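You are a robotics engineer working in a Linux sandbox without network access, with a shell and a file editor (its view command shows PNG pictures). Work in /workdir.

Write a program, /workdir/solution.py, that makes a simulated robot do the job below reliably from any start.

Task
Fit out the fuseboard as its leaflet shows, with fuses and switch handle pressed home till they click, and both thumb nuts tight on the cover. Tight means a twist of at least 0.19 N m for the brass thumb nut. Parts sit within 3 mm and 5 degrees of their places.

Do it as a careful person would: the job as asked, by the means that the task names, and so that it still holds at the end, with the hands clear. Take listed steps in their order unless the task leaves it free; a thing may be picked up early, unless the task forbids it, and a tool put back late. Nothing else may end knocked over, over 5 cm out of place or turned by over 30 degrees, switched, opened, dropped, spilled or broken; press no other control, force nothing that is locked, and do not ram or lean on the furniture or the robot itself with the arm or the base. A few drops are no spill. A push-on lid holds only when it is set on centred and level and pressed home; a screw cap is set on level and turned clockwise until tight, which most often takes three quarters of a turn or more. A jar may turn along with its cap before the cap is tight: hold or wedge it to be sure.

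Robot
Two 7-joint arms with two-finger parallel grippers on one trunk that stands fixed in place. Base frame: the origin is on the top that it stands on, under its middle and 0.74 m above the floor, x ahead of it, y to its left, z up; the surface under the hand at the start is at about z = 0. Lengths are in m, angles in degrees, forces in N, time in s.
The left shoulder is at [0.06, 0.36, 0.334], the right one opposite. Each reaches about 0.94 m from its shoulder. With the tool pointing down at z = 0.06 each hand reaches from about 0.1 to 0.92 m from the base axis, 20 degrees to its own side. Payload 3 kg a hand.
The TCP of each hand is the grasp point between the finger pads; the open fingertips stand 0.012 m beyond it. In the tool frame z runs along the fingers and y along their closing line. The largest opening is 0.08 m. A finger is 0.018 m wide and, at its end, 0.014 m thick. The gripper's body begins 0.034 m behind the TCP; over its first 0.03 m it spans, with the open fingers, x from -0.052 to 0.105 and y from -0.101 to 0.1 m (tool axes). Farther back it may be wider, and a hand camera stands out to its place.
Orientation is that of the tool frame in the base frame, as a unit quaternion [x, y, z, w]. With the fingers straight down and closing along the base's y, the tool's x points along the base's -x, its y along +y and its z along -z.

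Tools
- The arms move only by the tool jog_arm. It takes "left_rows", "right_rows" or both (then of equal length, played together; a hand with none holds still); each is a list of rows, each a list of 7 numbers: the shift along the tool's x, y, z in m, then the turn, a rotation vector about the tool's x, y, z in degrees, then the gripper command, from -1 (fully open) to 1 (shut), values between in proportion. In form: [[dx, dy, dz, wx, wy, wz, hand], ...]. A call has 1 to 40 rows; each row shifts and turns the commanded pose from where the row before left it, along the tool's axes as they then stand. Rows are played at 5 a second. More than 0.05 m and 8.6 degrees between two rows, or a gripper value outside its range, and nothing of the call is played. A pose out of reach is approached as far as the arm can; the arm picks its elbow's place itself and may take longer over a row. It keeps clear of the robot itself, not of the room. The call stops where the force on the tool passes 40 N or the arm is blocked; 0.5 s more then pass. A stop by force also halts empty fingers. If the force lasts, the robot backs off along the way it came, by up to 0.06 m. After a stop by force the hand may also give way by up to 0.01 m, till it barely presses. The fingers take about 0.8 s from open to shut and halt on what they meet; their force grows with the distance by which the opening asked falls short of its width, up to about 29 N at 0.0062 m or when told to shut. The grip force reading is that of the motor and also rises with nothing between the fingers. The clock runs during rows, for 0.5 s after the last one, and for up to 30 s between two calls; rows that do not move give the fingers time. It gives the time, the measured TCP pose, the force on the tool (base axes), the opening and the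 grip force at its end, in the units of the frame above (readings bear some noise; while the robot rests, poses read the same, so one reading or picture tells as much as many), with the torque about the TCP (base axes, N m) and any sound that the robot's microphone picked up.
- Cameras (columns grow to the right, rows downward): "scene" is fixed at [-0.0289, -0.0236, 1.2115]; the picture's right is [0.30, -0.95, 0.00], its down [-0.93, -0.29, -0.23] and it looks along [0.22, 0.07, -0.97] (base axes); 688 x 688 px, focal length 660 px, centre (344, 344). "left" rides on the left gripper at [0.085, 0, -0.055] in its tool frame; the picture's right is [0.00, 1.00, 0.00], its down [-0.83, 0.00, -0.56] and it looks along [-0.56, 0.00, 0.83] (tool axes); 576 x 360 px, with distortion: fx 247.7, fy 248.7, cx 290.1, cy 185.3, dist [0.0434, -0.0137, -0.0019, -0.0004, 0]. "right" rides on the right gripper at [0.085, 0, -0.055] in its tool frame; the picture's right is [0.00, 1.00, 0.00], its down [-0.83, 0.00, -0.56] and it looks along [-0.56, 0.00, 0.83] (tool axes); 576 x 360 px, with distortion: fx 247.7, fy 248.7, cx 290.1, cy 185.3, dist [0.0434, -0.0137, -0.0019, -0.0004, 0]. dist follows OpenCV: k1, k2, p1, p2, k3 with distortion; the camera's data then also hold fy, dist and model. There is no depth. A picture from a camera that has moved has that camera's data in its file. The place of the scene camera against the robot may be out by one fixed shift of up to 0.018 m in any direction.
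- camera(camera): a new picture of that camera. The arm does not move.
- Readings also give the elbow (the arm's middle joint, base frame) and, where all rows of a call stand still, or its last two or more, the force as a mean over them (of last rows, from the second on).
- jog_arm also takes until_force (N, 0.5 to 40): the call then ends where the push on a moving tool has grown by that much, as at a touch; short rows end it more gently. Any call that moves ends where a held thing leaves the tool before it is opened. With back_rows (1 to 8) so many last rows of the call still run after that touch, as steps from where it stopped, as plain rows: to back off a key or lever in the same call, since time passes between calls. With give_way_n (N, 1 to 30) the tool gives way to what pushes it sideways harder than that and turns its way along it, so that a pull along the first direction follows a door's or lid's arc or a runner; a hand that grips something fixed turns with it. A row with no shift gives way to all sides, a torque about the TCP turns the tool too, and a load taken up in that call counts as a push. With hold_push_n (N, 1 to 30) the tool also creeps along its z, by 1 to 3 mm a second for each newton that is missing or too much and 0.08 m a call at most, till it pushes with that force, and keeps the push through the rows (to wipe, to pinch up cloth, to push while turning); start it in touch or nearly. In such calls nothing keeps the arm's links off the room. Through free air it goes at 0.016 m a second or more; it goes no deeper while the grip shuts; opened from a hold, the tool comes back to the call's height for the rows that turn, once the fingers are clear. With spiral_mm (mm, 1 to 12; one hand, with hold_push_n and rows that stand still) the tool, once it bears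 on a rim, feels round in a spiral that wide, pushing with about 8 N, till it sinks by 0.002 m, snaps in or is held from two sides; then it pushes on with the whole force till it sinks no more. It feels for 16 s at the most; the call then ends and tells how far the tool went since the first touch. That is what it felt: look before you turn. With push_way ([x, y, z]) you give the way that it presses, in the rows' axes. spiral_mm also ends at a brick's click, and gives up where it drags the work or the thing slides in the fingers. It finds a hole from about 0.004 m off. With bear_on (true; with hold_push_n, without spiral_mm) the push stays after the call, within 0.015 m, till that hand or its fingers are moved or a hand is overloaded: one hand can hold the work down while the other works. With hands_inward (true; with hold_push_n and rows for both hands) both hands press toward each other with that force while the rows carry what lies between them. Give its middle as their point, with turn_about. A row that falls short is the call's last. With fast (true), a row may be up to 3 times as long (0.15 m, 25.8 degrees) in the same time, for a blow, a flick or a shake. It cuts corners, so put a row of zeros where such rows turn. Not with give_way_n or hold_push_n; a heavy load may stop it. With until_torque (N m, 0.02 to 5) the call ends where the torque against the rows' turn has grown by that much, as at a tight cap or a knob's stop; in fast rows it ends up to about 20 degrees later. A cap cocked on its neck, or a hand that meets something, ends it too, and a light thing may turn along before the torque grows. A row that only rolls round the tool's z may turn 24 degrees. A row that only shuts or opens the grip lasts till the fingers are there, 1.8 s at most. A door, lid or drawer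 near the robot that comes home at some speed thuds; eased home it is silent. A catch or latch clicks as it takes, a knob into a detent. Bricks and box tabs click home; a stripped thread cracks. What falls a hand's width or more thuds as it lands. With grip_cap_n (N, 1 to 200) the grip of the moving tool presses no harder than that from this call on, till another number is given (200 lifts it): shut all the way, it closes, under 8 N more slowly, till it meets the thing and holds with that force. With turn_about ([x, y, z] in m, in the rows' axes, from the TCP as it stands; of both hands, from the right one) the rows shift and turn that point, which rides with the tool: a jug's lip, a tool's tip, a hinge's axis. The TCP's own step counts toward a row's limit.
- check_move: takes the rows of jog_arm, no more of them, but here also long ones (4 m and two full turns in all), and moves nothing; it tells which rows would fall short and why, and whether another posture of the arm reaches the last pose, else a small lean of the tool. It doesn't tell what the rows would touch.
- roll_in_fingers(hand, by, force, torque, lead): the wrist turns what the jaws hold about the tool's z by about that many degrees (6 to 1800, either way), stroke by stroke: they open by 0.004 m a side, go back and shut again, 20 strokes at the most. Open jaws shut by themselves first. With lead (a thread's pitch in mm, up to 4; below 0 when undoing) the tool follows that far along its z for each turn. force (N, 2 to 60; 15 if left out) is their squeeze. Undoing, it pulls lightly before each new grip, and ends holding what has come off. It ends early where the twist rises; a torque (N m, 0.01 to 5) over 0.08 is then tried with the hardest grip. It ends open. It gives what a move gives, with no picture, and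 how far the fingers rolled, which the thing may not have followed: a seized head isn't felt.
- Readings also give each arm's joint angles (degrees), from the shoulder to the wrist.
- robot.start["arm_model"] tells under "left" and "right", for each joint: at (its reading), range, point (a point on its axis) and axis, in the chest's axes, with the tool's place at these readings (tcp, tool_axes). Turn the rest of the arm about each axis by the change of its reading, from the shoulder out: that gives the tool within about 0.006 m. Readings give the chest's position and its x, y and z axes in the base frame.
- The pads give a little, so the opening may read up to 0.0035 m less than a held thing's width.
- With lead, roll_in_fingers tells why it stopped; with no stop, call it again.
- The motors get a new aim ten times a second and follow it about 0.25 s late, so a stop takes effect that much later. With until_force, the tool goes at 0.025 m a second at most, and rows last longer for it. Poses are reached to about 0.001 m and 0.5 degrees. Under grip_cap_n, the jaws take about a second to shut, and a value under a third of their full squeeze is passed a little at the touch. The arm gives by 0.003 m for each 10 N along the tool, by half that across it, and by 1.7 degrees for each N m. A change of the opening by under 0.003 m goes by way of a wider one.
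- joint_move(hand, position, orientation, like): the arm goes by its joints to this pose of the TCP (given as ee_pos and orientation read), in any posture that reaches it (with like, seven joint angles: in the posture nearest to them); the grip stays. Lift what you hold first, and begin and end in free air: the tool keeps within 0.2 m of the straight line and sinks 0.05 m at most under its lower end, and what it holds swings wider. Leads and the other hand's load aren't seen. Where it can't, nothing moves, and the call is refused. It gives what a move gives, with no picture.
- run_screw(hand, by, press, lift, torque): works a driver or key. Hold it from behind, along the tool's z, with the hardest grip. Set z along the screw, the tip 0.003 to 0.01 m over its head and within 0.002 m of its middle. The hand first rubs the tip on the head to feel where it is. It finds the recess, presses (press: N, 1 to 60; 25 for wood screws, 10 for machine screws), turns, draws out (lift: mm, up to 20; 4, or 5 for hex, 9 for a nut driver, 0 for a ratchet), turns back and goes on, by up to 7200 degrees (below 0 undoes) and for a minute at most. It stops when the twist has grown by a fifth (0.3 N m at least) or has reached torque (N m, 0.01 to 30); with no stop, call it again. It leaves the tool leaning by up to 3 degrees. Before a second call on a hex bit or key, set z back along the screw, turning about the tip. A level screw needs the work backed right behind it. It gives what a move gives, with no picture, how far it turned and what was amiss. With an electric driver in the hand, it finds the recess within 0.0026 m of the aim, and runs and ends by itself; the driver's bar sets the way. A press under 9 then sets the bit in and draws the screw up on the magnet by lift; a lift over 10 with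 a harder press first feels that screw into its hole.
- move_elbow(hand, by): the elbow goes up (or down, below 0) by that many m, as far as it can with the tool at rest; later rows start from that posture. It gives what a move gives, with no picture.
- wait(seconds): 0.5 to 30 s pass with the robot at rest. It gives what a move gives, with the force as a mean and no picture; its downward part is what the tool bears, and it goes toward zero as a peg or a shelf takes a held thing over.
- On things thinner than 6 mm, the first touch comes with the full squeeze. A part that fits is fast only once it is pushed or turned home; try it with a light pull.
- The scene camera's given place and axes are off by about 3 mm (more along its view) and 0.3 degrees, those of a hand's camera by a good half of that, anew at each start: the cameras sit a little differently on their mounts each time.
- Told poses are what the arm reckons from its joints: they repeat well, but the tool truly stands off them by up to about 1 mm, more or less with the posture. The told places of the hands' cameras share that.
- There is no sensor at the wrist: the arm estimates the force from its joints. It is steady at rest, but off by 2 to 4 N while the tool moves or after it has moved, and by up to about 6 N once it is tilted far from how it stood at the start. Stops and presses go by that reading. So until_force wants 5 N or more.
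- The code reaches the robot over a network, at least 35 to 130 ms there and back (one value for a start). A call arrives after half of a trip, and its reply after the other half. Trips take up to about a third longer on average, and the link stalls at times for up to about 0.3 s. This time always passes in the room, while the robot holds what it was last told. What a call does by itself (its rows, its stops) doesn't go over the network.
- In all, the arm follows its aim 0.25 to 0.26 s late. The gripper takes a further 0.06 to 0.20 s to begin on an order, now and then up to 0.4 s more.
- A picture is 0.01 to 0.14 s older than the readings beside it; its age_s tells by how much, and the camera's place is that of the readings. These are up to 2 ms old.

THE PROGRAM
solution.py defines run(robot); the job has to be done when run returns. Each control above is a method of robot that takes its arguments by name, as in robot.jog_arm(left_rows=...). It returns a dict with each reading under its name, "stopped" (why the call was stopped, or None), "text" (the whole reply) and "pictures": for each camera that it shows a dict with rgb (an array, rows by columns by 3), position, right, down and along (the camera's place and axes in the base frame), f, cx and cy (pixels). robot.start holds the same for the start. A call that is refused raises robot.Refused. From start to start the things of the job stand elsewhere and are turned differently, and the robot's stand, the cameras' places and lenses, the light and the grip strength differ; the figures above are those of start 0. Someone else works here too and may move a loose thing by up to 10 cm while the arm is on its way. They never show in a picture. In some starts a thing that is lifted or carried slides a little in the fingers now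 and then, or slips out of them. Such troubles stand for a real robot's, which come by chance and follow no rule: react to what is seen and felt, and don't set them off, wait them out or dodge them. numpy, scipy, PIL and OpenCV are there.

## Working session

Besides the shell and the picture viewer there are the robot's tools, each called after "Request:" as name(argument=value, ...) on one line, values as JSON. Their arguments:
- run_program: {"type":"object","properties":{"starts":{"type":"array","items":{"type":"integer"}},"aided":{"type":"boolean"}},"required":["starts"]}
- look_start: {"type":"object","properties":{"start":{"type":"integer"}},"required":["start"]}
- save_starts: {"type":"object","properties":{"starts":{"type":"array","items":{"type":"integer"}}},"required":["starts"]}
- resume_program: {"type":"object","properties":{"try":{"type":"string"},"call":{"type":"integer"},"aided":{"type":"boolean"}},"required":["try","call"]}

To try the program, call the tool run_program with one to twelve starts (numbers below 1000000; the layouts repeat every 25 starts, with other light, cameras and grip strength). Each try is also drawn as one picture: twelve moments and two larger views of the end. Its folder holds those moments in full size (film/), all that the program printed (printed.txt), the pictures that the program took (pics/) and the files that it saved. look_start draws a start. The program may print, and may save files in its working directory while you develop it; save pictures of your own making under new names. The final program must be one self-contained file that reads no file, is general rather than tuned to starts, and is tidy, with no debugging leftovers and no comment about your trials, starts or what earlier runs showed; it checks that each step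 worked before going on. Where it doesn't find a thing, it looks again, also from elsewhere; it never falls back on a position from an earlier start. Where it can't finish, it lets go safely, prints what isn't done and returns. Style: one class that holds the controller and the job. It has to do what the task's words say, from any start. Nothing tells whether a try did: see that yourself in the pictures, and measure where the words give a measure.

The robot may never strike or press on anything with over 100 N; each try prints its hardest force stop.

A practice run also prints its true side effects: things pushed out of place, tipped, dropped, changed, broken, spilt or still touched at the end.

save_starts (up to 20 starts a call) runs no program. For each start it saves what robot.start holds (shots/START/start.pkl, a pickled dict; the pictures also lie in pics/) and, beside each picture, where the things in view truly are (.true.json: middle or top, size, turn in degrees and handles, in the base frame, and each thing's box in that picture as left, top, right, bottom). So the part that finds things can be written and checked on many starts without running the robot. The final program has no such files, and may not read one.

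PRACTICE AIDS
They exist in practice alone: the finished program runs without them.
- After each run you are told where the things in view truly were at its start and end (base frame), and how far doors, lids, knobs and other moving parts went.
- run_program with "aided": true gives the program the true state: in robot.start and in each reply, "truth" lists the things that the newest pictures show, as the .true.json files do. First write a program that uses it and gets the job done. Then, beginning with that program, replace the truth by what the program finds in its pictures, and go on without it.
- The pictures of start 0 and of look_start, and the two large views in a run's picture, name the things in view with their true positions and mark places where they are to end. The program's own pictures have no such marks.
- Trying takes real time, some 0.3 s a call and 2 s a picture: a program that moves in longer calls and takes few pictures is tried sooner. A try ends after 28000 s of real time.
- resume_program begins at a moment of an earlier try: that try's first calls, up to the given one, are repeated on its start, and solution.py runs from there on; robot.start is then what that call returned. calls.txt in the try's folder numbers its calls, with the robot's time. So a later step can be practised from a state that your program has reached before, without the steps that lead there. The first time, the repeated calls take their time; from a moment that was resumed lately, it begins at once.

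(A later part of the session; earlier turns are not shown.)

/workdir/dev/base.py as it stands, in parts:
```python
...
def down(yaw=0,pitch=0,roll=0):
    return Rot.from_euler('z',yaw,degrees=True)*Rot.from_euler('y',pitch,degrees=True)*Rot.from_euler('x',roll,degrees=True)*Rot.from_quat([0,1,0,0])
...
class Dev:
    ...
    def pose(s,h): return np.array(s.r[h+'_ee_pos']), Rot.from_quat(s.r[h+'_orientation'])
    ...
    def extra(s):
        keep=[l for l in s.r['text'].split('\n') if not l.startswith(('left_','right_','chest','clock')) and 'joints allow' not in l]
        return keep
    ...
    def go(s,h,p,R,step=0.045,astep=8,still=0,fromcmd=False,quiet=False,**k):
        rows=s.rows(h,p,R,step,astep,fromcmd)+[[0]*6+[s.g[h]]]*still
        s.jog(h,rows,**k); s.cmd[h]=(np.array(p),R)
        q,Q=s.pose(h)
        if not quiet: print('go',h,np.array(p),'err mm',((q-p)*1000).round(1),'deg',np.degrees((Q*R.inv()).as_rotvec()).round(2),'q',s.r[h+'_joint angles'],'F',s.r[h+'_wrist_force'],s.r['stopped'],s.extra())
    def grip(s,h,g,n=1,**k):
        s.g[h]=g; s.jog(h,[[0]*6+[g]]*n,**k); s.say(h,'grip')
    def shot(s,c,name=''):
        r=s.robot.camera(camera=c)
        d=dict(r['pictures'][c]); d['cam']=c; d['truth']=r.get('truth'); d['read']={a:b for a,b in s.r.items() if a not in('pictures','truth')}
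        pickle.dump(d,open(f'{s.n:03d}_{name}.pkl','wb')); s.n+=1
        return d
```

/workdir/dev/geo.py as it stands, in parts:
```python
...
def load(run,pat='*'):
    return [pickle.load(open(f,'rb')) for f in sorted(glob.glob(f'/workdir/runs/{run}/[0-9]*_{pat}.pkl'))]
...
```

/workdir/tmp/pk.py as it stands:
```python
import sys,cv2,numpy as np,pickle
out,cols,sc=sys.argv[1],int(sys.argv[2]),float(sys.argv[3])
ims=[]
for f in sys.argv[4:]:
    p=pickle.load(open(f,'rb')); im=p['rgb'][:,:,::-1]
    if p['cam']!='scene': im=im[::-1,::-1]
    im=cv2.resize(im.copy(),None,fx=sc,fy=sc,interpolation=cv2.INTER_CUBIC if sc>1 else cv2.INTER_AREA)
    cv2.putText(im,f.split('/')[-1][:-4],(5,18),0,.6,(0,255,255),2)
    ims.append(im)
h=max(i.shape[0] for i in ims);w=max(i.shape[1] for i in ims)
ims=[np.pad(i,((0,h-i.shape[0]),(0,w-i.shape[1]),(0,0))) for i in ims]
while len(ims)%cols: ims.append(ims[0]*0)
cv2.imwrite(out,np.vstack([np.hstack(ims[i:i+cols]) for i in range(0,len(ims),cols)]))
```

View /workdir/runs/008_start4/film.png

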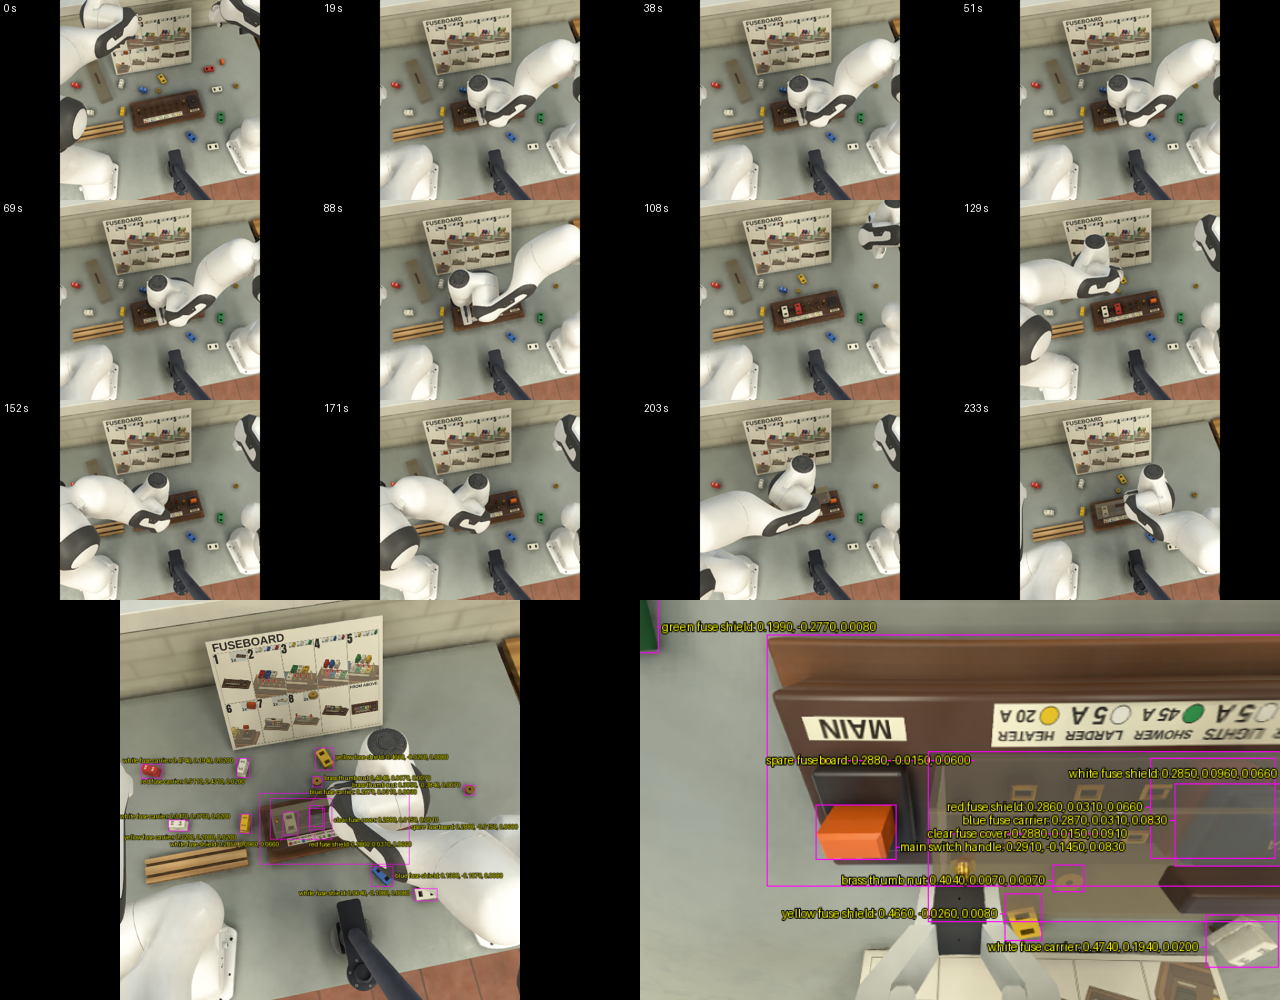

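```bash
cd /workdir; python3 - <<'EOF'
import pickle
L=pickle.load(open('runs/008_start4/log.pkl','rb'))
for r in L:
    if 'heard' in r['text']:
        print([k for k in r]); print(r['text']); print('----')
EOF
python3 tmp/pk.py tmp/a.png 3 1 runs/008_start4/0*_{s_lo,s_done,h_lo,c_lo,c_done,v_lo,v_lo2,v_done}.pkl; ls runs/008_start4/*.pkl
```

```text
['stopped', 'text', 'clock', 'left_ee_pos', 'left_orientation', 'left_wrist_force', 'left_wrist_torque', 'left_width', 'left_finger_force', 'left_joint angles', 'left_elbow', 'right_ee_pos', 'right_orientation', 'right_wrist_force', 'right_wrist_torque', 'right_width', 'right_finger_force', 'right_joint angles', 'right_elbow', "right joints allow a turn about the tool's z of", 'chest position', 'chest axes', 'heard', 'stopped in row 2 (right hand)', 'truth']
clock: 119.0
left_ee_pos: [0.2998, 0.4493, 0.3502]
left_orientation: [0.0, 1.0, 0.0, 0.0]
left_wrist_force: [0.1, 0.1, -0.3]
left_wrist_torque: [-0.03, 0.1, 0.04]
left_width: 0.0799
left_finger_force: 0.1
left_joint angles: [-2.1, -60.1, -15.1, 161.9, -13.4, 77.7, -6.9]
left_elbow: [-0.175, 0.373, 0.5609]
right_ee_pos: [0.2911, -0.1449, 0.0903]
right_orientation: [-0.016, 1.0, 0.0, -0.002]
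right_wrist_force: [0.6, 0.1, -1.8]
right_wrist_torque: [0.32, -0.04, -0.05]
right_width: 0.0275
right_finger_force: 26.4
right_joint angles: [-31.6, -16.6, 88.8, 166.9, 52.1, 21.5, 5.2]
right_elbow: [0.0281, -0.2429, 0.6369]
right joints allow a turn about the tool's z of: [130.0, -240.0]
chest position: [-0.0001, 0.0001, 0.3341]
chest axes: [[1.0, 0.0, 0.0], [0.0, 1.0, 0.0], [0.0, 0.0, 1.0]]
heard: snap
stopped in row 2 (right hand): the force on the tool changed by as much as was asked; the commanded pose now lies on the row's line, as far along as the tool got
----
['stopped', 'text', 'clock', 'left_ee_pos', 'left_orientation', 'left_wrist_force', 'left_wrist_torque', 'left_width', 'left_finger_force', 'left_joint angles', 'left_elbow', 'right_ee_pos', 'right_orientation', 'right_wrist_force', 'right_wrist_torque', 'right_width', 'right_finger_force', 'right_joint angles', 'right_elbow', "right joints allow a turn about the tool's z of", 'chest position', 'chest axes', 'heard', 'stopped in row 3 (right hand)', 'truth']
clock: 120.2
left_ee_pos: [0.2998, 0.4494, 0.3502]
left_orientation: [0.0, 1.0, 0.0, 0.0]
left_wrist_force: [0.1, 0.2, -0.9]
left_wrist_torque: [-0.12, 0.12, 0.0]
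left_width: 0.0799
left_finger_force: 0.1
left_joint angles: [-2.1, -60.1, -15.2, 161.9, -13.4, 77.7, -6.9]
left_elbow: [-0.175, 0.373, 0.5609]
right_ee_pos: [0.2913, -0.1449, 0.0902]
right_orientation: [-0.015, 1.0, 0.0, -0.003]
right_wrist_force: [0.2, -1.1, 0.2]
right_wrist_torque: [0.34, 0.05, 0.1]
right_width: 0.0275
right_finger_force: 27.1
right_joint angles: [-31.7, -16.5, 88.8, 166.9, 51.8, 21.4, 5.4]
right_elbow: [0.0291, -0.2438, 0.638]
right joints allow a turn about the tool's z of: [130.0, -240.0]
chest position: [-0.0001, 0.0001, 0.3341]
chest axes: [[1.0, 0.0, 0.0], [0.0, 1.0, 0.0], [0.0, 0.0, 1.0]]
heard: pop
stopped in row 3 (right hand): the force on the tool changed by as much as was asked; the commanded pose now lies on the row's line, as far along as the tool got
----
runs/008_start4/000_s_hi.pkl
runs/008_start4/001_s_lo.pkl
runs/008_start4/002_s_lo2.pkl
runs/008_start4/003_s_done.pkl
runs/008_start4/004_s1_lo.pkl
runs/008_start4/005_s1_in.pkl
runs/008_start4/006_s_done.pkl
runs/008_start4/007_h_hi.pkl
runs/008_start4/008_h_lo.pkl
runs/008_start4/009_h_touch.pkl
runs/008_start4/010_h_done.pkl
runs/008_start4/011_c_hi.pkl
runs/008_start4/012_c_lo.pkl
runs/008_start4/013_c_touch.pkl
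runs/008_start4/014_c_in.pkl
runs/008_start4/015_c_done.pkl
runs/008_start4/016_v_hi.pkl
runs/008_start4/017_v_lo.pkl
runs/008_start4/018_v_lo2.pkl
runs/008_start4/019_v_in.pkl
runs/008_start4/020_v_done.pkl
runs/008_start4/021_n_hi.pkl
runs/008_start4/022_n_lo.pkl
runs/008_start4/023_n_in.pkl
runs/008_start4/log.pkl
```

View /workdir/tmp/a.png

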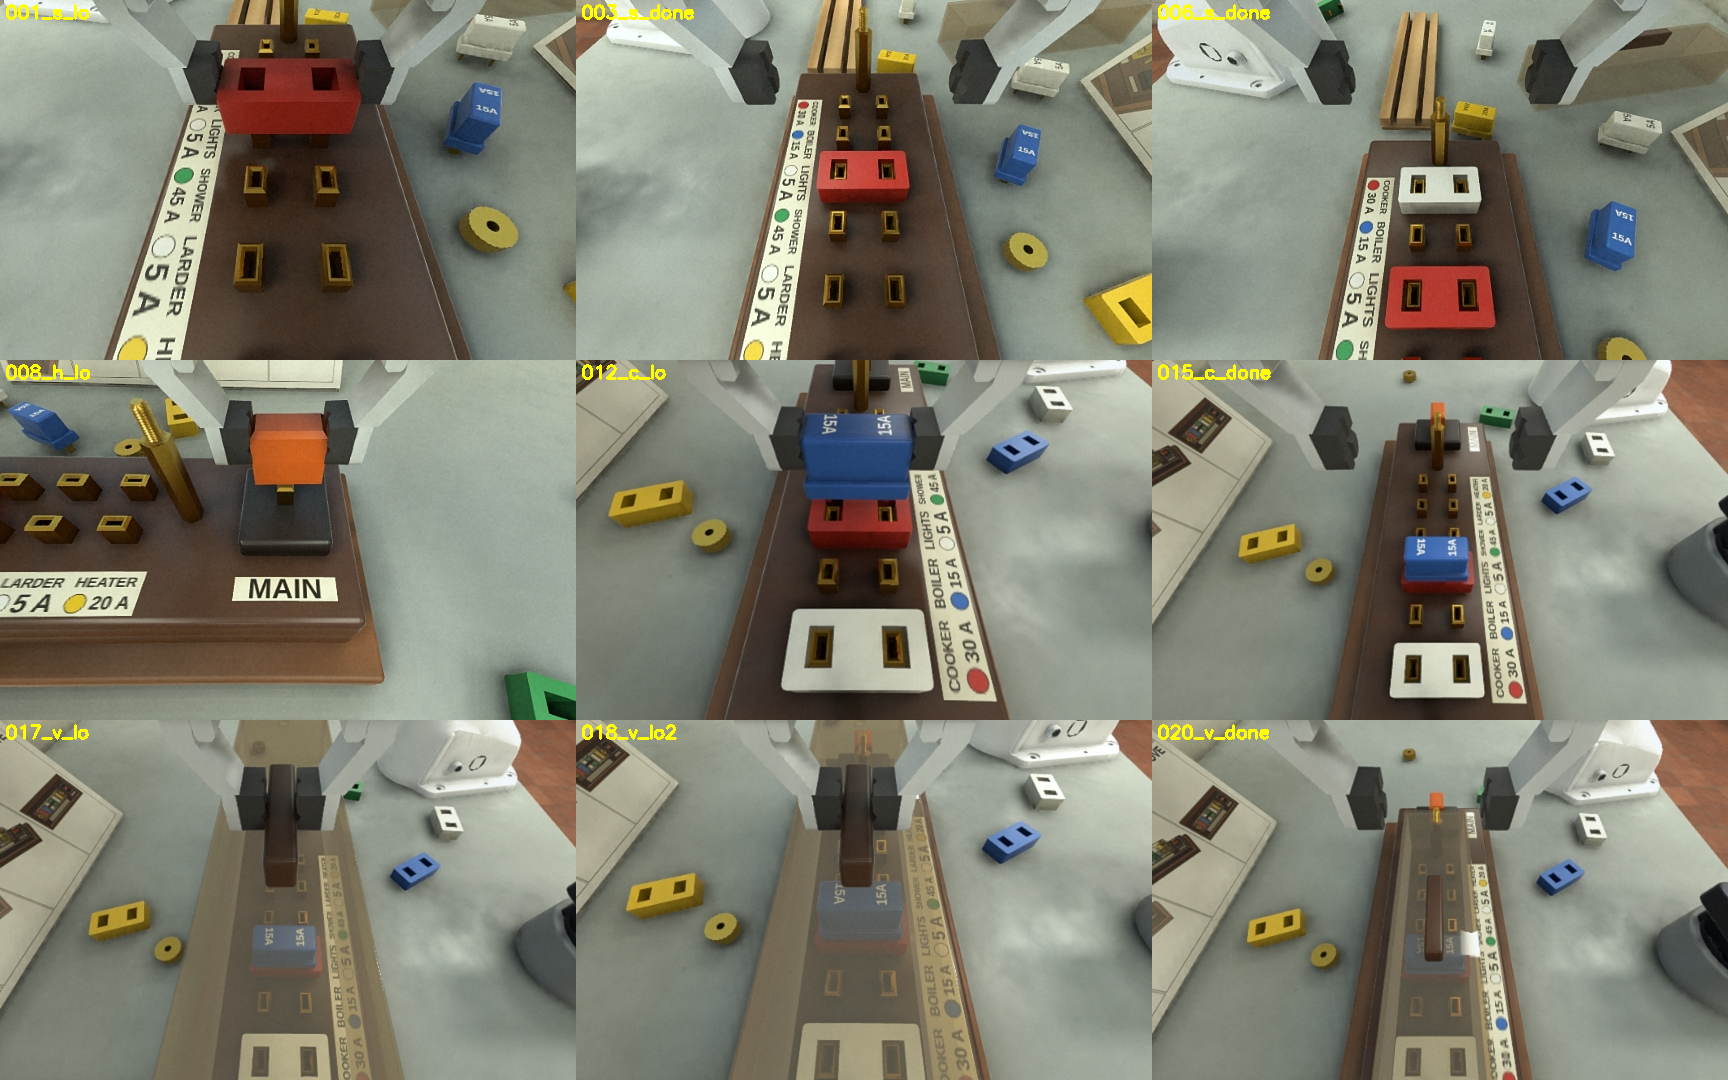

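```bash
cd /workdir; cat > dev/e5.py <<'EOF'
def run(robot):
    d=Dev(robot)
    L,R='left','right'
    B=Rot.from_euler('z',-88.41,degrees=True); B0=np.array([.2884,-.0155,0])
    def W(x,y,z): return B.apply(np.array([x,y,z])/1000)+B0
    def G(h,p,Q,**k): d.go(h,p,Q,fromcmd=True,quiet=True,**k); 
    def rep(h,tag):
        p,q=d.pose(h); c=d.cmd[h][0]
        print(tag,'t',d.r['clock'],'cmd',(B.inv().apply(c-B0)*1000).round(1),'at',(B.inv().apply(p-B0)*1000).round(1),'F',B.inv().apply(np.array(d.r[h+'_wrist_force'])).round(1),'T',d.r[h+'_wrist_torque'],'w',d.r[h+'_width'],(d.r['stopped'] or '')[:60],'HEARD',d.r.get('heard'))
    def dz(h,z,step,**k):
        c,Q=d.cmd[h]; G(h,c+[0,0,z/1000],Q,step=step/1000,**k)
        if d.r['stopped']: d.cmd[h]=(np.array([c[0],c[1],d.pose(h)[0][2]]),Q)
    def nudge(h,p,Q):
        for i in range(2):
            e=p-d.pose(h)[0]; e[2]=0
            if np.linalg.norm(e)<.0003: break
            G(h,d.cmd[h][0]+e,Q,still=1)
        rep(h,'nudged')
    def pick(h,p,Q,z):
        G(h,[p[0],p[1],.2],Q,still=1); G(h,[p[0],p[1],z+.03],Q,step=.03); nudge(h,np.array(p),Q); dz(h,-30,10,still=1)
        d.grip(h,1); G(h,[p[0],p[1],.2],Q,step=.03)
    def away(h,g):
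        d.grip(h,g,2); dz(h,80,20,still=1); rep(h,'away')
    G(L,[.3,.45,.35],down(0))
    Q=down(91.59)
    for p,yaw,x in[([0.478,-0.291,0],-2,-110),([.13,-.107,0],123,-78)]:
        pick(R,p,down(yaw),.020)
        G(R,W(x,0,160),Q); G(R,W(x-.6,0,97),Q,step=.015,still=1); nudge(R,W(x-.6,0,97),Q)
        dz(R,-21,3,until_force=7); rep(R,'shield'); away(R,-.8); d.shot(R,'s')
        G(R,W(x,0,200),Q); d.grip(R,-1)
    G(R,[0.4,-0.4,0.3],down(0))
    Q=down(-88.41)
    pick(L,[.511,.431,0],down(-23),.036)
    G(L,W(-110,0,170),Q); G(L,W(-110.8,-.3,114),Q,step=.015,still=1); nudge(L,W(-110.8,-.3,114),Q); d.shot(L,'c_lo')
    dz(L,-5,2,still=1); rep(L,'carrier')
    for i in range(16):
        dz(L,-1,1,still=2); rep(L,'carrier step')
        if d.r.get('heard'): break
    d.shot(L,'c_in')
    for i in range(12):
        dz(L,1,1,still=2); rep(L,'carrier pull')
        if d.r.get('heard'): break
    for i in range(3):
        dz(L,-12,1.5,until_force=18); rep(L,'carrier again')
        if d.r.get('heard'): break
        dz(L,8,2); rep(L,'up')
    away(L,-.6); G(L,W(-110,0,200),Q); d.grip(L,-1)
    pick(L,[.417,.085,0],down(-25),.036)
    G(L,W(-78,0,170),Q); G(L,W(-78.8,-.3,114),Q,step=.015,still=1); nudge(L,W(-78.8,-.3,114),Q); d.shot(L,'c_lo')
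    for f in(12,18,24):
        dz(L,-20,1.5,until_force=f); rep(L,'carrier2 %d'%f)
        if d.r.get('heard'): break
    away(L,-.6); d.shot(L,'c_done')
    G(L,[.3,.45,.35],down(0))
    Qh=down(1.59)
    d.grip(R,-.5); pick(R,[0.505,-0.374,0],down(85),.022)
    G(R,W(130,0,160),Qh); G(R,W(130,0,108),Qh,step=.015,still=1); nudge(R,W(130,0,108),Qh)
    dz(R,-11,3,still=1); rep(R,'handle')
    for i in range(14):
        dz(R,-1,1,still=2); rep(R,'handle step')
        if d.r.get('heard'): break
    away(R,-.3)
    G(R,[0.4,-0.4,0.3],down(0))
    G(L,[.512,.308,.2],down(13)); d.grip(L,0); pick(L,[.512,.308,0],down(13),.066)
    G(L,[.512,.308,.24],down(13)); G(L,W(-30,0,230),Q,still=1); G(L,W(-30,0,195),Q,step=.01,still=1); nudge(L,W(-30,0,195),Q)
    dz(L,-45,5,until_force=8); rep(L,'cover'); dz(L,-30,3,until_force=8); rep(L,'cover'); away(L,0)
    G(L,[.3,.45,.35],down(0))
    for x,near in((80,[.404,.007]),(-140,[.353,-.408])):
        d.grip(R,-.3)
        G(R,[near[0]+.02,near[1],.2],down(0),still=1); t=d.shot(R,'nut')['truth']
        p=min([q['centre'] for q in t if 'nut' in q['name']],key=lambda c:np.hypot(c[0]-near[0],c[1]-near[1])); print('nut at',p)
        pick(R,p,down(0),.016)
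        Q=down(45)
        G(R,W(x,0,190),Q,still=1); G(R,W(x,0,140),Q,step=.01,still=1); nudge(R,W(x,0,140),Q); d.shot(R,'n_lo')
        dz(R,-20,1.5,until_force=5); rep(R,'nut'); d.shot(R,'n_in')
        for i in range(4):
            d.r=robot.roll_in_fingers(hand=R,by=720,force=15,torque=.25,lead=1.0); rep(R,'roll'); print(d.extra()); d.cmd[R]=d.pose(R); print(d.r['right_orientation'])
            t=d.shot(R,'n_roll')['truth']; print([q for q in t if 'nut' in q['name']])
            if 'tight' in d.r['text'] or 'torque' in ' '.join(d.extra()): break
        d.g[R]=-.3; dz(R,60,20)
    G(R,[0.4,-0.4,0.3],down(0))
    pickle.dump(d.log,open('log.pkl','wb'))
EOF
cat dev/base.py dev/kin0.py dev/e5.py > solution.py
```

```text
(no output)
```

Request:
run_program(starts=[4], aided=true)

```text
start 4: the program ran to its end; ended at 498 s after 193 calls; force stops 3, the hardest at 50 N; side effects: none; picture: runs/009_start4/film.png
truly, at the start (base frame, m): spare fuseboard middle [0.288, -0.015, 0.06], turned -88.0 degrees; red fuse shield middle [0.478, -0.291, 0.008], turned -2.0 degrees; blue fuse shield middle [0.13, -0.107, 0.008], turned -57.0 degrees; white fuse shield middle [0.064, -0.198, 0.008], turned 176.0 degrees; green fuse shield middle [0.199, -0.277, 0.008], turned 74.0 degrees; white fuse shield middle [0.352, -0.3, 0.008], turned -1.0 degrees; yellow fuse shield middle [0.466, -0.026, 0.008], turned 109.0 degrees; clear fuse cover middle [0.512, 0.308, 0.033], turned -167.0 degrees; red fuse carrier middle [0.511, 0.431, 0.02], turned -23.0 degrees; blue fuse carrier middle [0.417, 0.085, 0.02], turned -25.0 degrees; white fuse carrier middle [0.347, 0.375, 0.02], turned -12.0 degrees; white fuse carrier middle [0.474,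 0.194, 0.02], turned 68.0 degrees; yellow fuse carrier middle [0.32, 0.208, 0.02], turned 74.0 degrees; main switch handle middle [0.505, -0.374, 0.012], turned -5.0 degrees; brass thumb nut middle [0.353, -0.408, 0.007], turned -74.0 degrees; brass thumb nut middle [0.404, 0.007, 0.007], turned -134.0 degrees
truly, at the end (base frame, m): spare fuseboard middle [0.287, -0.015, 0.06], turned -88.0 degrees; red fuse shield middle [0.284, 0.096, 0.066], turned 92.0 degrees; blue fuse shield middle [0.285, 0.064, 0.066], turned -89.0 degrees; white fuse shield middle [0.064, -0.198, 0.008], turned 176.0 degrees; green fuse shield middle [0.199, -0.277, 0.008], turned 74.0 degrees; white fuse shield middle [0.352, -0.3, 0.008], turned -1.0 degrees; yellow fuse shield middle [0.466, -0.026, 0.008], turned 109.0 degrees; clear fuse cover middle [0.287, 0.014, 0.091], turned 92.0 degrees; red fuse carrier middle [0.284, 0.071, 0.085], turned 93.0 degrees; blue fuse carrier middle [0.286, 0.023, 0.08], turned 92.0 degrees; white fuse carrier middle [0.347, 0.375, 0.02], turned -12.0 degrees; white fuse carrier middle [0.474, 0.194, 0.02], turned 68.0 degrees; yellow fuse carrier middle [0.32, 0.208, 0.02], turned 74.0 degrees; main switch handle middle [0.291, -0.145, 0.082], turned -88.0 degrees; brass thumb nut middle [0.283, 0.125, 0.115], turned -37.0 degrees; brass thumb nut middle [0.404, 0.007, 0.007], turned -134.0 degrees
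 None ['stops so far: 3, the hardest at 50 N']
nudged t 264.9 cmd [-140.7   -0.8  140. ] at [-140.3   -0.4  139.9] F [ 1.6  1.8 -1.4] T [0.57, 0.11, -0.08] w 0.024  HEARD None
nut t 267.5 cmd [-140.7   -0.8  130.3] at [-140.6   -0.4  130.3] F [ 1.1  1.5 -0.1] T [0.4, 0.13, -0.06] w 0.0238 stopped in row 10 (right hand): the force on the tool change HEARD None
roll t 322.8 cmd [-140.7   -0.8  130.3] at [-140.7   -0.2  127.1] F [ 1.7  0.5 -1. ] T [0.34, 0.18, -0.02] w 0.0378  HEARD None
['stops so far: 3, the hardest at 50 N', 'fingers rolled: 720.0', 'strokes: 6']
[-0.392, 0.92, -0.004, -0.003]
[{'name': 'brass thumb nut', 'centre': [0.284, 0.125, 0.119], 'size': [0.024, 0.024, 0.014], 'yaw': -14.0, 'tilt': 0, 'foot_top_z': [0.112, 0.126]}, {'name': 'brass thumb nut', 'centre': [0.404, 0.007, 0.007], 'size': [0.024, 0.024, 0.014], 'yaw': -134.0, 'tilt': 0, 'foot_top_z': [0.0, 0.014]}]
roll t 378.2 cmd [-140.7   -0.2  127.1] at [-140.8   -0.3  123.4] F [ 1.1  0.6 -0.5] T [0.44, 0.09, -0.01] w 0.0381  HEARD None
['stops so far: 3, the hardest at 50 N', 'fingers rolled: 720.0', 'strokes: 5']
[-0.4, 0.917, -0.009, -0.006]
[{'name': 'brass thumb nut', 'centre': [0.284, 0.125, 0.117], 'size': [0.024, 0.024, 0.014], 'yaw': -13.0, 'tilt': 0, 'foot_top_z': [0.11, 0.124]}, {'name': 'brass thumb nut', 'centre': [0.404, 0.007, 0.007], 'size': [0.024, 0.024, 0.014], 'yaw': -134.0, 'tilt': 0, 'foot_top_z': [0.0, 0.014]}]
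roll t 435.4 cmd [-140.8   -0.3  123.4] at [-140.8   -0.6  121.2] F [ 1.7  0.7 -2. ] T [0.57, -0.07, -0.02] w 0.0381  HEARD None
['stops so far: 3, the hardest at 50 N', 'fingers rolled: 720.0', 'strokes: 6']
[-0.405, 0.914, -0.008, -0.007]
[{'name': 'brass thumb nut', 'centre': [0.283, 0.125, 0.115], 'size': [0.024, 0.024, 0.014], 'yaw': -12.0, 'tilt': 0, 'foot_top_z': [0.108, 0.122]}, {'name': 'brass thumb nut', 'centre': [0.404, 0.007, 0.007], 'size': [0.024, 0.024, 0.014], 'yaw': -134.0, 'tilt': 0, 'foot_top_z': [0.0, 0.014]}]
roll t 493.5 cmd [-140.8   -0.6  121.2] at [-140.2   -0.9  122.7] F [ 2.3  0.3 -1.2] T [0.37, 0.0, 0.0] w 0.0381  HEARD None
['stops so far: 3, the hardest at 50 N', 'fingers rolled: 720.0', 'strokes: 5']
[-0.404, 0.915, -0.004, -0.007]
[{'name': 'brass thumb nut', 'centre': [0.283, 0.125, 0.115], 'size': [0.024, 0.024, 0.014], 'yaw': -37.0, 'tilt': 0, 'foot_top_z': [0.108, 0.122]}, {'name': 'brass thumb nut', 'centre': [0.404, 0.007, 0.007], 'size': [0.024, 0.024, 0.014], 'yaw': -134.0, 'tilt': 0, 'foot_top_z': [0.0, 0.014]}]
```

```bash
cd /workdir; cut -c1-420 runs/009_start4/printed.txt | grep -v '^grip'
```

```text
nudged t 7.7 cmd [280.4 181.2  50. ] at [280.6 181.2  50.5] F [ 2.1  0.5 -0.2] T [0.42, -0.07, 0.06] w 0.0799  HEARD None
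nudged t 19.7 cmd [-110.7    1.    97. ] at [-110.2    0.7   97.1] F [0.4 0.5 0.1] T [0.26, -0.07, 0.06] w 0.0516  HEARD None
shield t 22.1 cmd [-110.7    1.    78.5] at [-109.8    1.    78.5] F [1.6 0.4 1.5] T [0.61, -0.07, 0.07] w 0.0516 stopped in row 8 (right hand): the force on the tool changed HEARD None
away t 24.9 cmd [-110.7    1.   158.5] at [-110.1    0.5  158.3] F [ 1.2  1.4 -3.1] T [0.55, 0.1, -0.03] w 0.0718  HEARD None
nudged t 33.0 cmd [  86.9 -160.4   50. ] at [  87.2 -160.7   49.4] F [ 1.5 -0.2 -1.1] T [0.36, -0.09, 0.11] w 0.0797  HEARD None
nudged t 43.9 cmd [-79.2   0.3  97. ] at [-78.5   0.5  96.3] F [ 2.1  0.  -0.3] T [0.44, -0.07, -0.09] w 0.0516  HEARD None
shield t 46.3 cmd [-79.2   0.3  77.8] at [-78.5  -0.1  77.8] F [ 0.9 -1.6  0.7] T [0.33, -0.23, -0.02] w 0.0516 stopped in row 8 (right hand): the force on the tool changed HEARD None
away t 49.1 cmd [-79.2   0.3 157.8] at [-78.5   0.2 157.9] F [ 2.4  2.  -0.8] T [0.55, 0.11, -0.06] w 0.0718  HEARD None
nudged t 59.5 cmd [-441.  235.   66.] at [-440.6  235.4   65.9] F [-0.5 -0.8  0.1] T [-0.1, -0.14, -0.14] w 0.0799  HEARD None
nudged t 70.7 cmd [-110.8   -0.4  114. ] at [-110.4   -0.3  114.1] F [ 0.3  1.3 -0.8] T [-0.04, 0.21, -0.07] w 0.0402  HEARD None
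carrier t 72.2 cmd [-110.8   -0.4  109. ] at [-110.1   -0.3  110.7] F [-0.9 -1.   3.8] T [-0.04, 0.1, -0.01] w 0.0402  HEARD None
carrier step t 73.5 cmd [-110.8   -0.4  108. ] at [-109.8   -0.3  109.2] F [ 0.4 -2.5  3. ] T [-0.13, 0.1, -0.04] w 0.0402  HEARD None
carrier step t 74.9 cmd [-110.8   -0.4  107. ] at [-110.    -0.1  108.9] F [-0.9 -1.4  4.5] T [0.0, 0.14, -0.09] w 0.0402  HEARD None
carrier step t 76.3 cmd [-110.8   -0.4  106. ] at [-110.    -0.1  108.7] F [-1.6 -1.3  5.7] T [0.02, 0.2, -0.12] w 0.0402  HEARD None
carrier step t 77.7 cmd [-110.8   -0.4  105. ] at [-110.1   -0.   108.4] F [ 0.  -3.1  7.7] T [-0.06, 0.17, -0.12] w 0.0402  HEARD None
carrier step t 79.1 cmd [-110.8   -0.4  104. ] at [-109.9   -0.2  108.2] F [-3.4 -3.  11.7] T [0.02, 0.09, -0.15] w 0.0402  HEARD None
carrier step t 80.5 cmd [-110.8   -0.4  103. ] at [-110.    -0.2  108.1] F [-4.5 -3.3 15. ] T [0.08, 0.08, -0.1] w 0.0402  HEARD None
carrier step t 81.9 cmd [-110.8   -0.4  102. ] at [-110.1   -0.2  107.9] F [-5.1 -3.7 18.2] T [0.09, 0.07, -0.11] w 0.0402  HEARD None
carrier step t 83.3 cmd [-110.8   -0.4  101. ] at [-110.4   -0.5  104.9] F [-2.5 -2.3 10.1] T [0.06, -0.03, -0.06] w 0.0402  HEARD None
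carrier step t 84.7 cmd [-110.8   -0.4  100. ] at [-110.2   -0.2  104.1] F [-2.3 -2.4 10. ] T [0.1, -0.02, 0.0] w 0.0402  HEARD snap
carrier pull t 86.1 cmd [-110.8   -0.4  101. ] at [-110.2   -0.2  104. ] F [-1.7 -1.9  8.6] T [0.11, -0.02, -0.01] w 0.0402  HEARD None
carrier pull t 87.5 cmd [-110.8   -0.4  102. ] at [-110.2   -0.2  104. ] F [-1.2 -1.2  5.8] T [0.05, 0.01, -0.06] w 0.0402  HEARD None
carrier pull t 88.9 cmd [-110.8   -0.4  103. ] at [-110.3   -0.3  104. ] F [-0.3 -0.4  3.1] T [0.03, 0.06, -0.06] w 0.0402  HEARD None
carrier pull t 90.3 cmd [-110.8   -0.4  104. ] at [-110.3   -0.3  104. ] F [-0.6  0.6 -0.3] T [-0.07, 0.05, -0.08] w 0.0402  HEARD None
carrier pull t 91.7 cmd [-110.8   -0.4  105. ] at [-110.3   -0.3  104. ] F [ 0.6  1.2 -3.9] T [-0.02, 0.12, -0.09] w 0.0402  HEARD None
carrier pull t 93.1 cmd [-110.8   -0.4  106. ] at [-110.3   -0.3  104. ] F [ 0.6  0.7 -7.1] T [-0.02, -0.04, -0.07] w 0.0402  HEARD None
carrier pull t 94.5 cmd [-110.8   -0.4  107. ] at [-110.3   -0.3  104.1] F [  0.9   0.9 -10.4] T [-0.04, 0.02, -0.08] w 0.0402  HEARD None
carrier pull t 95.9 cmd [-110.8   -0.4  108. ] at [-110.7   -0.2  105. ] F [  0.    0.5 -10.9] T [-0.03, -0.03, -0.01] w 0.0402  HEARD None
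carrier pull t 97.2 cmd [-110.8   -0.4  109. ] at [-110.7   -0.4  105.8] F [ -0.4   0.1 -10.7] T [-0.11, -0.08, -0.04] w 0.0402  HEARD None
carrier pull t 98.7 cmd [-110.8   -0.4  110. ] at [-110.3   -0.   109.2] F [-0.  -0.1 -4.7] T [0.05, 0.08, 0.0] w 0.0402  HEARD None
carrier pull t 100.1 cmd [-110.8   -0.4  111. ] at [-110.3   -0.3  110.1] F [-0.  -0.4 -4.1] T [0.0, 0.0, -0.04] w 0.0402  HEARD None
carrier pull t 101.5 cmd [-110.8   -0.4  112. ] at [-110.5   -0.3  112. ] F [-0.2 -0.4 -0.8] T [-0.08, 0.03, -0.12] w 0.0402  HEARD pop
carrier again t 103.7 cmd [-110.8   -0.4  108.1] at [-110.3   -0.2  108.1] F [ 0.   0.2 -0.6] T [-0.06, 0.04, 0.13] w 0.0402 stopped in row 8 (left hand): the force on the tool changed  HEARD None
up t 105.2 cmd [-110.8   -0.4  116.1] at [-110.2   -0.2  115.6] F [-0.  -0.8 -1. ] T [-0.01, -0.07, -0.14] w 0.0402  HEARD None
carrier again t 107.4 cmd [-110.8   -0.4  104.1] at [-109.9   -0.1  108.2] F [-2.7 -3.5 10.7] T [0.01, -0.07, 0.0] w 0.0402  HEARD None
up t 108.8 cmd [-110.8   -0.4  112.1] at [-109.9   -0.2  112.2] F [-0.1 -0.1 -1.2] T [0.01, -0.03, -0.06] w 0.0402  HEARD None
carrier again t 111.0 cmd [-110.8   -0.4  108.1] at [-110.5   -0.3  108.1] F [-0.2  0.2  0.2] T [-0.08, -0.07, -0.02] w 0.0402 stopped in row 8 (left hand): the force on the tool changed  HEARD None
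up t 112.6 cmd [-110.8   -0.4  116.1] at [-110.4   -0.3  115.5] F [-1.2 -0.2 -0.6] T [-0.2, 0.03, -0.23] w 0.0402  HEARD None
away t 115.6 cmd [-110.8   -0.4  196.1] at [-111.2   -0.9  195.7] F [-0.3 -0.7 -0.1] T [-0.02, -0.04, -0.1] w 0.0643  HEARD None
nudged t 123.3 cmd [-97.7 131.7  66. ] at [-97.5 131.1  65.9] F [ 0.4 -0.1 -1.2] T [0.08, 0.04, -0.06] w 0.0799  HEARD None
nudged t 133.1 cmd [-81.3  -1.  114. ] at [-78.9  -0.1 128.2] F [ 1.  -0.4  4.2] T [0.12, 0.0, -0.1] w 0.0402  HEARD None
carrier2 12 t 134.8 cmd [-81.3  -1.  128. ] at [-78.7   0.4 128. ] F [ 0.7 -0.4  2.6] T [-0.06, 0.02, -0.13] w 0.0405 stopped in row 6 (left hand): the force on the tool changed  HEARD None
carrier2 18 t 136.8 cmd [-81.3  -1.  127.8] at [-78.6   0.4 127.8] F [ 0.4 -0.2  2.6] T [-0.04, 0.08, -0.21] w 0.0405 stopped in row 7 (left hand): the force on the tool changed  HEARD None
carrier2 24 t 139.0 cmd [-81.3  -1.  127.9] at [-78.2   0.3 127.9] F [0.1 0.1 4.4] T [0.07, 0.1, -0.14] w 0.0405 stopped in row 8 (left hand): the force on the tool changed  HEARD None
away t 142.6 cmd [-81.3  -1.  207.9] at [-79.9  -1.  207.2] F [-0.6 -1.4 -0.9] T [-0.06, -0.08, -0.18] w 0.0645  HEARD None
nudged t 153.4 cmd [364.3 207.8  52. ] at [365.  206.8  51.6] F [ 1.  -0.3 -0.7] T [0.22, -0.02, 0.0] w 0.0597  HEARD None
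nudged t 163.2 cmd [128.3   2.7 108. ] at [129.9   0.2 108.2] F [2.1 0.2 0.6] T [0.37, 0.09, 0.07] w 0.0273  HEARD None
handle t 164.8 cmd [128.3   2.7  97. ] at [129.6   0.4  97.4] F [-0.2  0.3  1. ] T [0.4, -0.03, -0.01] w 0.0273  HEARD None
handle step t 166.1 cmd [128.3   2.7  96. ] at [129.7  -0.1  96.4] F [-2.  1.  2.] T [0.53, 0.03, 0.06] w 0.0273  HEARD None
handle step t 167.5 cmd [128.3   2.7  95. ] at [129.5  -0.1  95.3] F [ 0.5 -0.   1.2] T [0.52, 0.11, 0.06] w 0.0273  HEARD None
handle step t 168.9 cmd [128.3   2.7  94. ] at [129.6  -0.2  94.5] F [-0.8  0.9  0.7] T [0.65, 0.12, 0.08] w 0.0273  HEARD None
handle step t 170.3 cmd [128.3   2.7  93. ] at [129.3  -0.3  93.4] F [1.2 1.1 0.2] T [0.58, 0.21, 0.03] w 0.0273  HEARD None
handle step t 171.7 cmd [128.3   2.7  92. ] at [129.3  -0.2  92.3] F [1.5 1.4 1.2] T [0.57, 0.2, -0.01] w 0.0273  HEARD None
handle step t 173.1 cmd [128.3   2.7  91. ] at [129.5  -0.2  92.1] F [-1.   1.   3.3] T [0.58, 0.17, -0.08] w 0.0273  HEARD None
handle step t 174.5 cmd [128.3   2.7  90. ] at [129.3  -0.6  91.3] F [-1.5 -3.3  4.7] T [0.48, 0.21, -0.31] w 0.0273  HEARD snap
away t 177.9 cmd [128.3   2.7 170. ] at [130.2  -0.5 170.4] F [ 1.7 -0.4 -0.3] T [0.45, -0.17, -0.04] w 0.0524  HEARD None
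nudged t 187.3 cmd [-320.1  231.1   96. ] at [-317.2  232.    94.5] F [ 0.4 -0.7 -0.2] T [0.08, -0.12, -0.04] w 0.0405  HEARD None
nudged t 199.2 cmd [-31.8  -1.6 195. ] at [-30.4  -0.7 193.9] F [ 0.5 -0.  -1.5] T [0.0, 0.07, -0.12] w 0.0119  HEARD None
cover t 201.8 cmd [-31.8  -1.6 150. ] at [-30.1  -0.6 148.5] F [-0.1  0.1 -1.6] T [0.03, -0.03, 0.08] w 0.0119  HEARD None
cover t 204.7 cmd [-31.8  -1.6 122.6] at [-29.9  -0.4 122.6] F [-1.4  0.1 -0.8] T [-0.21, -0.09, -0.09] w 0.0119 stopped in row 10 (left hand): the force on the tool changed HEARD None
away t 207.7 cmd [-31.8  -1.6 202.6] at [-30.4  -1.  202.6] F [-1.3 -0.6  0.2] T [-0.2, 0.04, -0.07] w 0.0397  HEARD None
nut at [0.404, 0.007, 0.007]
nudged t 219.2 cmd [-20.7 121.8  46. ] at [-18.9 116.4  58. ] F [2.6 0.7 0.6] T [0.59, 0.08, 0.0] w 0.0524  HEARD None
nudged t 229.2 cmd [ 77.2   1.4 140. ] at [ 79.8   0.8 145.8] F [ 3.1 -0.7 -0.5] T [0.54, -0.04, 0.0] w 0.0  HEARD None
nut t 232.4 cmd [ 77.2   1.4 131.5] at [ 79.3  -0.4 131.5] F [1.3 0.9 0.7] T [0.47, 0.1, 0.13] w 0.0 stopped in row 13 (right hand): the force on the tool change HEARD None
roll t 234.6 cmd [ 77.2   1.4 131.5] at [ 79.3  -0.3 131.5] F [1.3 0.8 0.8] T [0.47, 0.11, 0.1] w 0.0 the jaws are shut, and hold nothing HEARD None
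['stops so far: 3, the hardest at 50 N', 'fingers rolled: 0.0', 'strokes: 0', 'stopped: the jaws are shut, and hold nothing']
[-0.388, 0.921, 0.013, -0.031]
[{'name': 'brass thumb nut', 'centre': [0.353, -0.408, 0.007], 'size': [0.024, 0.024, 0.014], 'yaw': -74.0, 'tilt': 0, 'foot_top_z': [0.0, 0.014]}, {'name': 'brass thumb nut', 'centre': [0.404, 0.007, 0.007], 'size': [0.024, 0.024, 0.014], 'yaw': -134.0, 'tilt': 0, 'foot_top_z': [0.0, 0.014]}]
roll t 236.8 cmd [ 79.3  -0.3 131.5] at [ 79.3  -0.3 131.5] F [1.4 0.7 1. ] T [0.45, 0.07, 0.1] w 0.0 the jaws are shut, and hold nothing HEARD None
['stops so far: 3, the hardest at 50 N', 'fingers rolled: 0.0', 'strokes: 0', 'stopped: the jaws are shut, and hold nothing']
[-0.388, 0.921, 0.013, -0.031]
[{'name': 'brass thumb nut', 'centre': [0.353, -0.408, 0.007], 'size': [0.024, 0.024, 0.014], 'yaw': -74.0, 'tilt': 0, 'foot_top_z': [0.0, 0.014]}, {'name': 'brass thumb nut', 'centre': [0.404, 0.007, 0.007], 'size': [0.024, 0.024, 0.014], 'yaw': -134.0, 'tilt': 0, 'foot_top_z': [0.0, 0.014]}]
roll t 238.9 cmd [ 79.3  -0.3 131.5] at [ 79.3  -0.3 131.5] F [1.5 0.8 0.9] T [0.5, 0.08, 0.05] w 0.0 the jaws are shut, and hold nothing HEARD None
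['stops so far: 3, the hardest at 50 N', 'fingers rolled: 0.0', 'strokes: 0', 'stopped: the jaws are shut, and hold nothing']
[-0.388, 0.921, 0.013, -0.031]
[{'name': 'brass thumb nut', 'centre': [0.353, -0.408, 0.007], 'size': [0.024, 0.024, 0.014], 'yaw': -74.0, 'tilt': 0, 'foot_top_z': [0.0, 0.014]}, {'name': 'brass thumb nut', 'centre': [0.404, 0.007, 0.007], 'size': [0.024, 0.024, 0.014], 'yaw': -134.0, 'tilt': 0, 'foot_top_z': [0.0, 0.014]}]
roll t 241.1 cmd [ 79.3  -0.3 131.5] at [ 79.3  -0.3 131.5] F [1.7 0.6 1. ] T [0.52, 0.03, 0.02] w 0.0 the jaws are shut, and hold nothing HEARD None
['stops so far: 3, the hardest at 50 N', 'fingers rolled: 0.0', 'strokes: 0', 'stopped: the jaws are shut, and hold nothing']
[-0.388, 0.921, 0.013, -0.031]
[{'name': 'brass thumb nut', 'centre': [0.353, -0.408, 0.007], 'size': [0.024, 0.024, 0.014], 'yaw': -74.0, 'tilt': 0, 'foot_top_z': [0.0, 0.014]}, {'name': 'brass thumb nut', 'centre': [0.404, 0.007, 0.007], 'size': [0.024, 0.024, 0.014], 'yaw': -134.0, 'tilt': 0, 'foot_top_z': [0.0, 0.014]}]
nut at [0.353, -0.408, 0.007]
nudged t 251.4 cmd [393.6  53.1  46. ] at [394.2  54.2  46.1] F [1.  1.4 0.9] T [0.44, 0.16, 0.01] w 0.0524  HEARD None
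nudged t 264.9 cmd [-140.7   -0.8  140. ] at [-140.3   -0.4  139.9] F [ 1.6  1.8 -1.4] T [0.57, 0.11, -0.08] w 0.024  HEARD None
nut t 267.5 cmd [-140.7   -0.8  130.3] at [-140.6   -0.4  130.3] F [ 1.1  1.5 -0.1] T [0.4, 0.13, -0.06] w 0.0238 stopped in row 10 (right hand): the force on the tool change HEARD None
roll t 322.8 cmd [-140.7   -0.8  130.3] at [-140.7   -0.2  127.1] F [ 1.7  0.5 -1. ] T [0.34, 0.18, -0.02] w 0.0378  HEARD None
['stops so far: 3, the hardest at 50 N', 'fingers rolled: 720.0', 'strokes: 6']
[-0.392, 0.92, -0.004, -0.003]
[{'name': 'brass thumb nut', 'centre': [0.284, 0.125, 0.119], 'size': [0.024, 0.024, 0.014], 'yaw': -14.0, 'tilt': 0, 'foot_top_z': [0.112, 0.126]}, {'name': 'brass thumb nut', 'centre': [0.404, 0.007, 0.007], 'size': [0.024, 0.024, 0.014], 'yaw': -134.0, 'tilt': 0, 'foot_top_z': [0.0, 0.014]}]
roll t 378.2 cmd [-140.7   -0.2  127.1] at [-140.8   -0.3  123.4] F [ 1.1  0.6 -0.5] T [0.44, 0.09, -0.01] w 0.0381  HEARD None
['stops so far: 3, the hardest at 50 N', 'fingers rolled: 720.0', 'strokes: 5']
[-0.4, 0.917, -0.009, -0.006]
[{'name': 'brass thumb nut', 'centre': [0.284, 0.125, 0.117], 'size': [0.024, 0.024, 0.014], 'yaw': -13.0, 'tilt': 0, 'foot_top_z': [0.11, 0.124]}, {'name': 'brass thumb nut', 'centre': [0.404, 0.007, 0.007], 'size': [0.024, 0.024, 0.014], 'yaw': -134.0, 'tilt': 0, 'foot_top_z': [0.0, 0.014]}]
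roll t 435.4 cmd [-140.8   -0.3  123.4] at [-140.8   -0.6  121.2] F [ 1.7  0.7 -2. ] T [0.57, -0.07, -0.02] w 0.0381  HEARD None
['stops so far: 3, the hardest at 50 N', 'fingers rolled: 720.0', 'strokes: 6']
[-0.405, 0.914, -0.008, -0.007]
[{'name': 'brass thumb nut', 'centre': [0.283, 0.125, 0.115], 'size': [0.024, 0.024, 0.014], 'yaw': -12.0, 'tilt': 0, 'foot_top_z': [0.108, 0.122]}, {'name': 'brass thumb nut', 'centre': [0.404, 0.007, 0.007], 'size': [0.024, 0.024, 0.014], 'yaw': -134.0, 'tilt': 0, 'foot_top_z': [0.0, 0.014]}]
roll t 493.5 cmd [-140.8   -0.6  121.2] at [-140.2   -0.9  122.7] F [ 2.3  0.3 -1.2] T [0.37, 0.0, 0.0] w 0.0381  HEARD None
['stops so far: 3, the hardest at 50 N', 'fingers rolled: 720.0', 'strokes: 5']
[-0.404, 0.915, -0.004, -0.007]
[{'name': 'brass thumb nut', 'centre': [0.283, 0.125, 0.115], 'size': [0.024, 0.024, 0.014], 'yaw': -37.0, 'tilt': 0, 'foot_top_z': [0.108, 0.122]}, {'name': 'brass thumb nut', 'centre': [0.404, 0.007, 0.007], 'size': [0.024, 0.024, 0.014], 'yaw': -134.0, 'tilt': 0, 'foot_top_z': [0.0, 0.014]}]
```

```bash
cd /workdir; grep '^grip left' runs/009_start4/printed.txt | cut -c1-170; python3 tmp/pk.py tmp/a.png 3 0.9 runs/009_start4/0*_{c_lo,c_in}.pkl runs/006_start4/00[01]_held*.pkl $(ls runs/009_start4/*n_lo.pkl | tail -1); ls runs/007_start13/*.pkl
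```

```text
grip left 62.6 [0.5111, 0.4314, 0.0363] [0.199, 0.98, 0.002, 0.0] F [0.2, -0.4, -0.3] T [0.07, 0.08, -0.03] w 0.0405 26.2 None []
grip left 114.0 [0.285, 0.0948, 0.1154] [0.697, 0.717, 0.0, 0.001] F [-0.3, 1.1, -0.3] T [-0.21, 0.05, -0.24] w 0.0643 0.0 None []
grip left 117.4 [0.2853, 0.0941, 0.1996] [0.697, 0.717, 0.0, 0.001] F [-0.8, 0.8, -0.1] T [-0.09, -0.02, -0.03] w 0.0799 0.1 None []
grip left 126.4 [0.4168, 0.0859, 0.0359] [0.216, 0.976, -0.001, 0.0] F [-0.3, -0.3, -0.4] T [-0.06, 0.03, -0.17] w 0.0405 27.2 None []
grip left 140.8 [0.2865, 0.0627, 0.1279] [0.698, 0.716, -0.001, 0.002] F [0.2, -0.4, -0.5] T [0.07, 0.12, -0.11] w 0.0645 0.0 None ['stops so far: 1, the hardest at 40 N'
grip left 183.0 [0.5132, 0.3055, 0.1983] [-0.113, 0.994, -0.001, 0.003] F [-0.4, -0.6, -0.6] T [0.06, -0.02, -0.07] w 0.0405 0.1 None ['stops so far: 1, the hardest at 40
grip left 189.9 [0.5118, 0.3079, 0.0647] [-0.113, 0.994, 0.0, 0.003] F [0.9, 0.6, 1.3] T [-0.09, 0.35, 0.01] w 0.0119 26.7 None ['stops so far: 1, the hardest at 40 N']
grip left 206.1 [0.2872, 0.0144, 0.1225] [0.698, 0.716, -0.002, 0.003] F [0.2, 1.2, -0.9] T [-0.11, -0.07, -0.06] w 0.0397 0.0 None ['stops so far: 1, the hardest at 40 N
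runs/007_start13/000_arms.pkl
runs/007_start13/001_arms.pkl
runs/007_start13/002_arms.pkl
runs/007_start13/003_arms.pkl
runs/007_start13/004_arms.pkl
```

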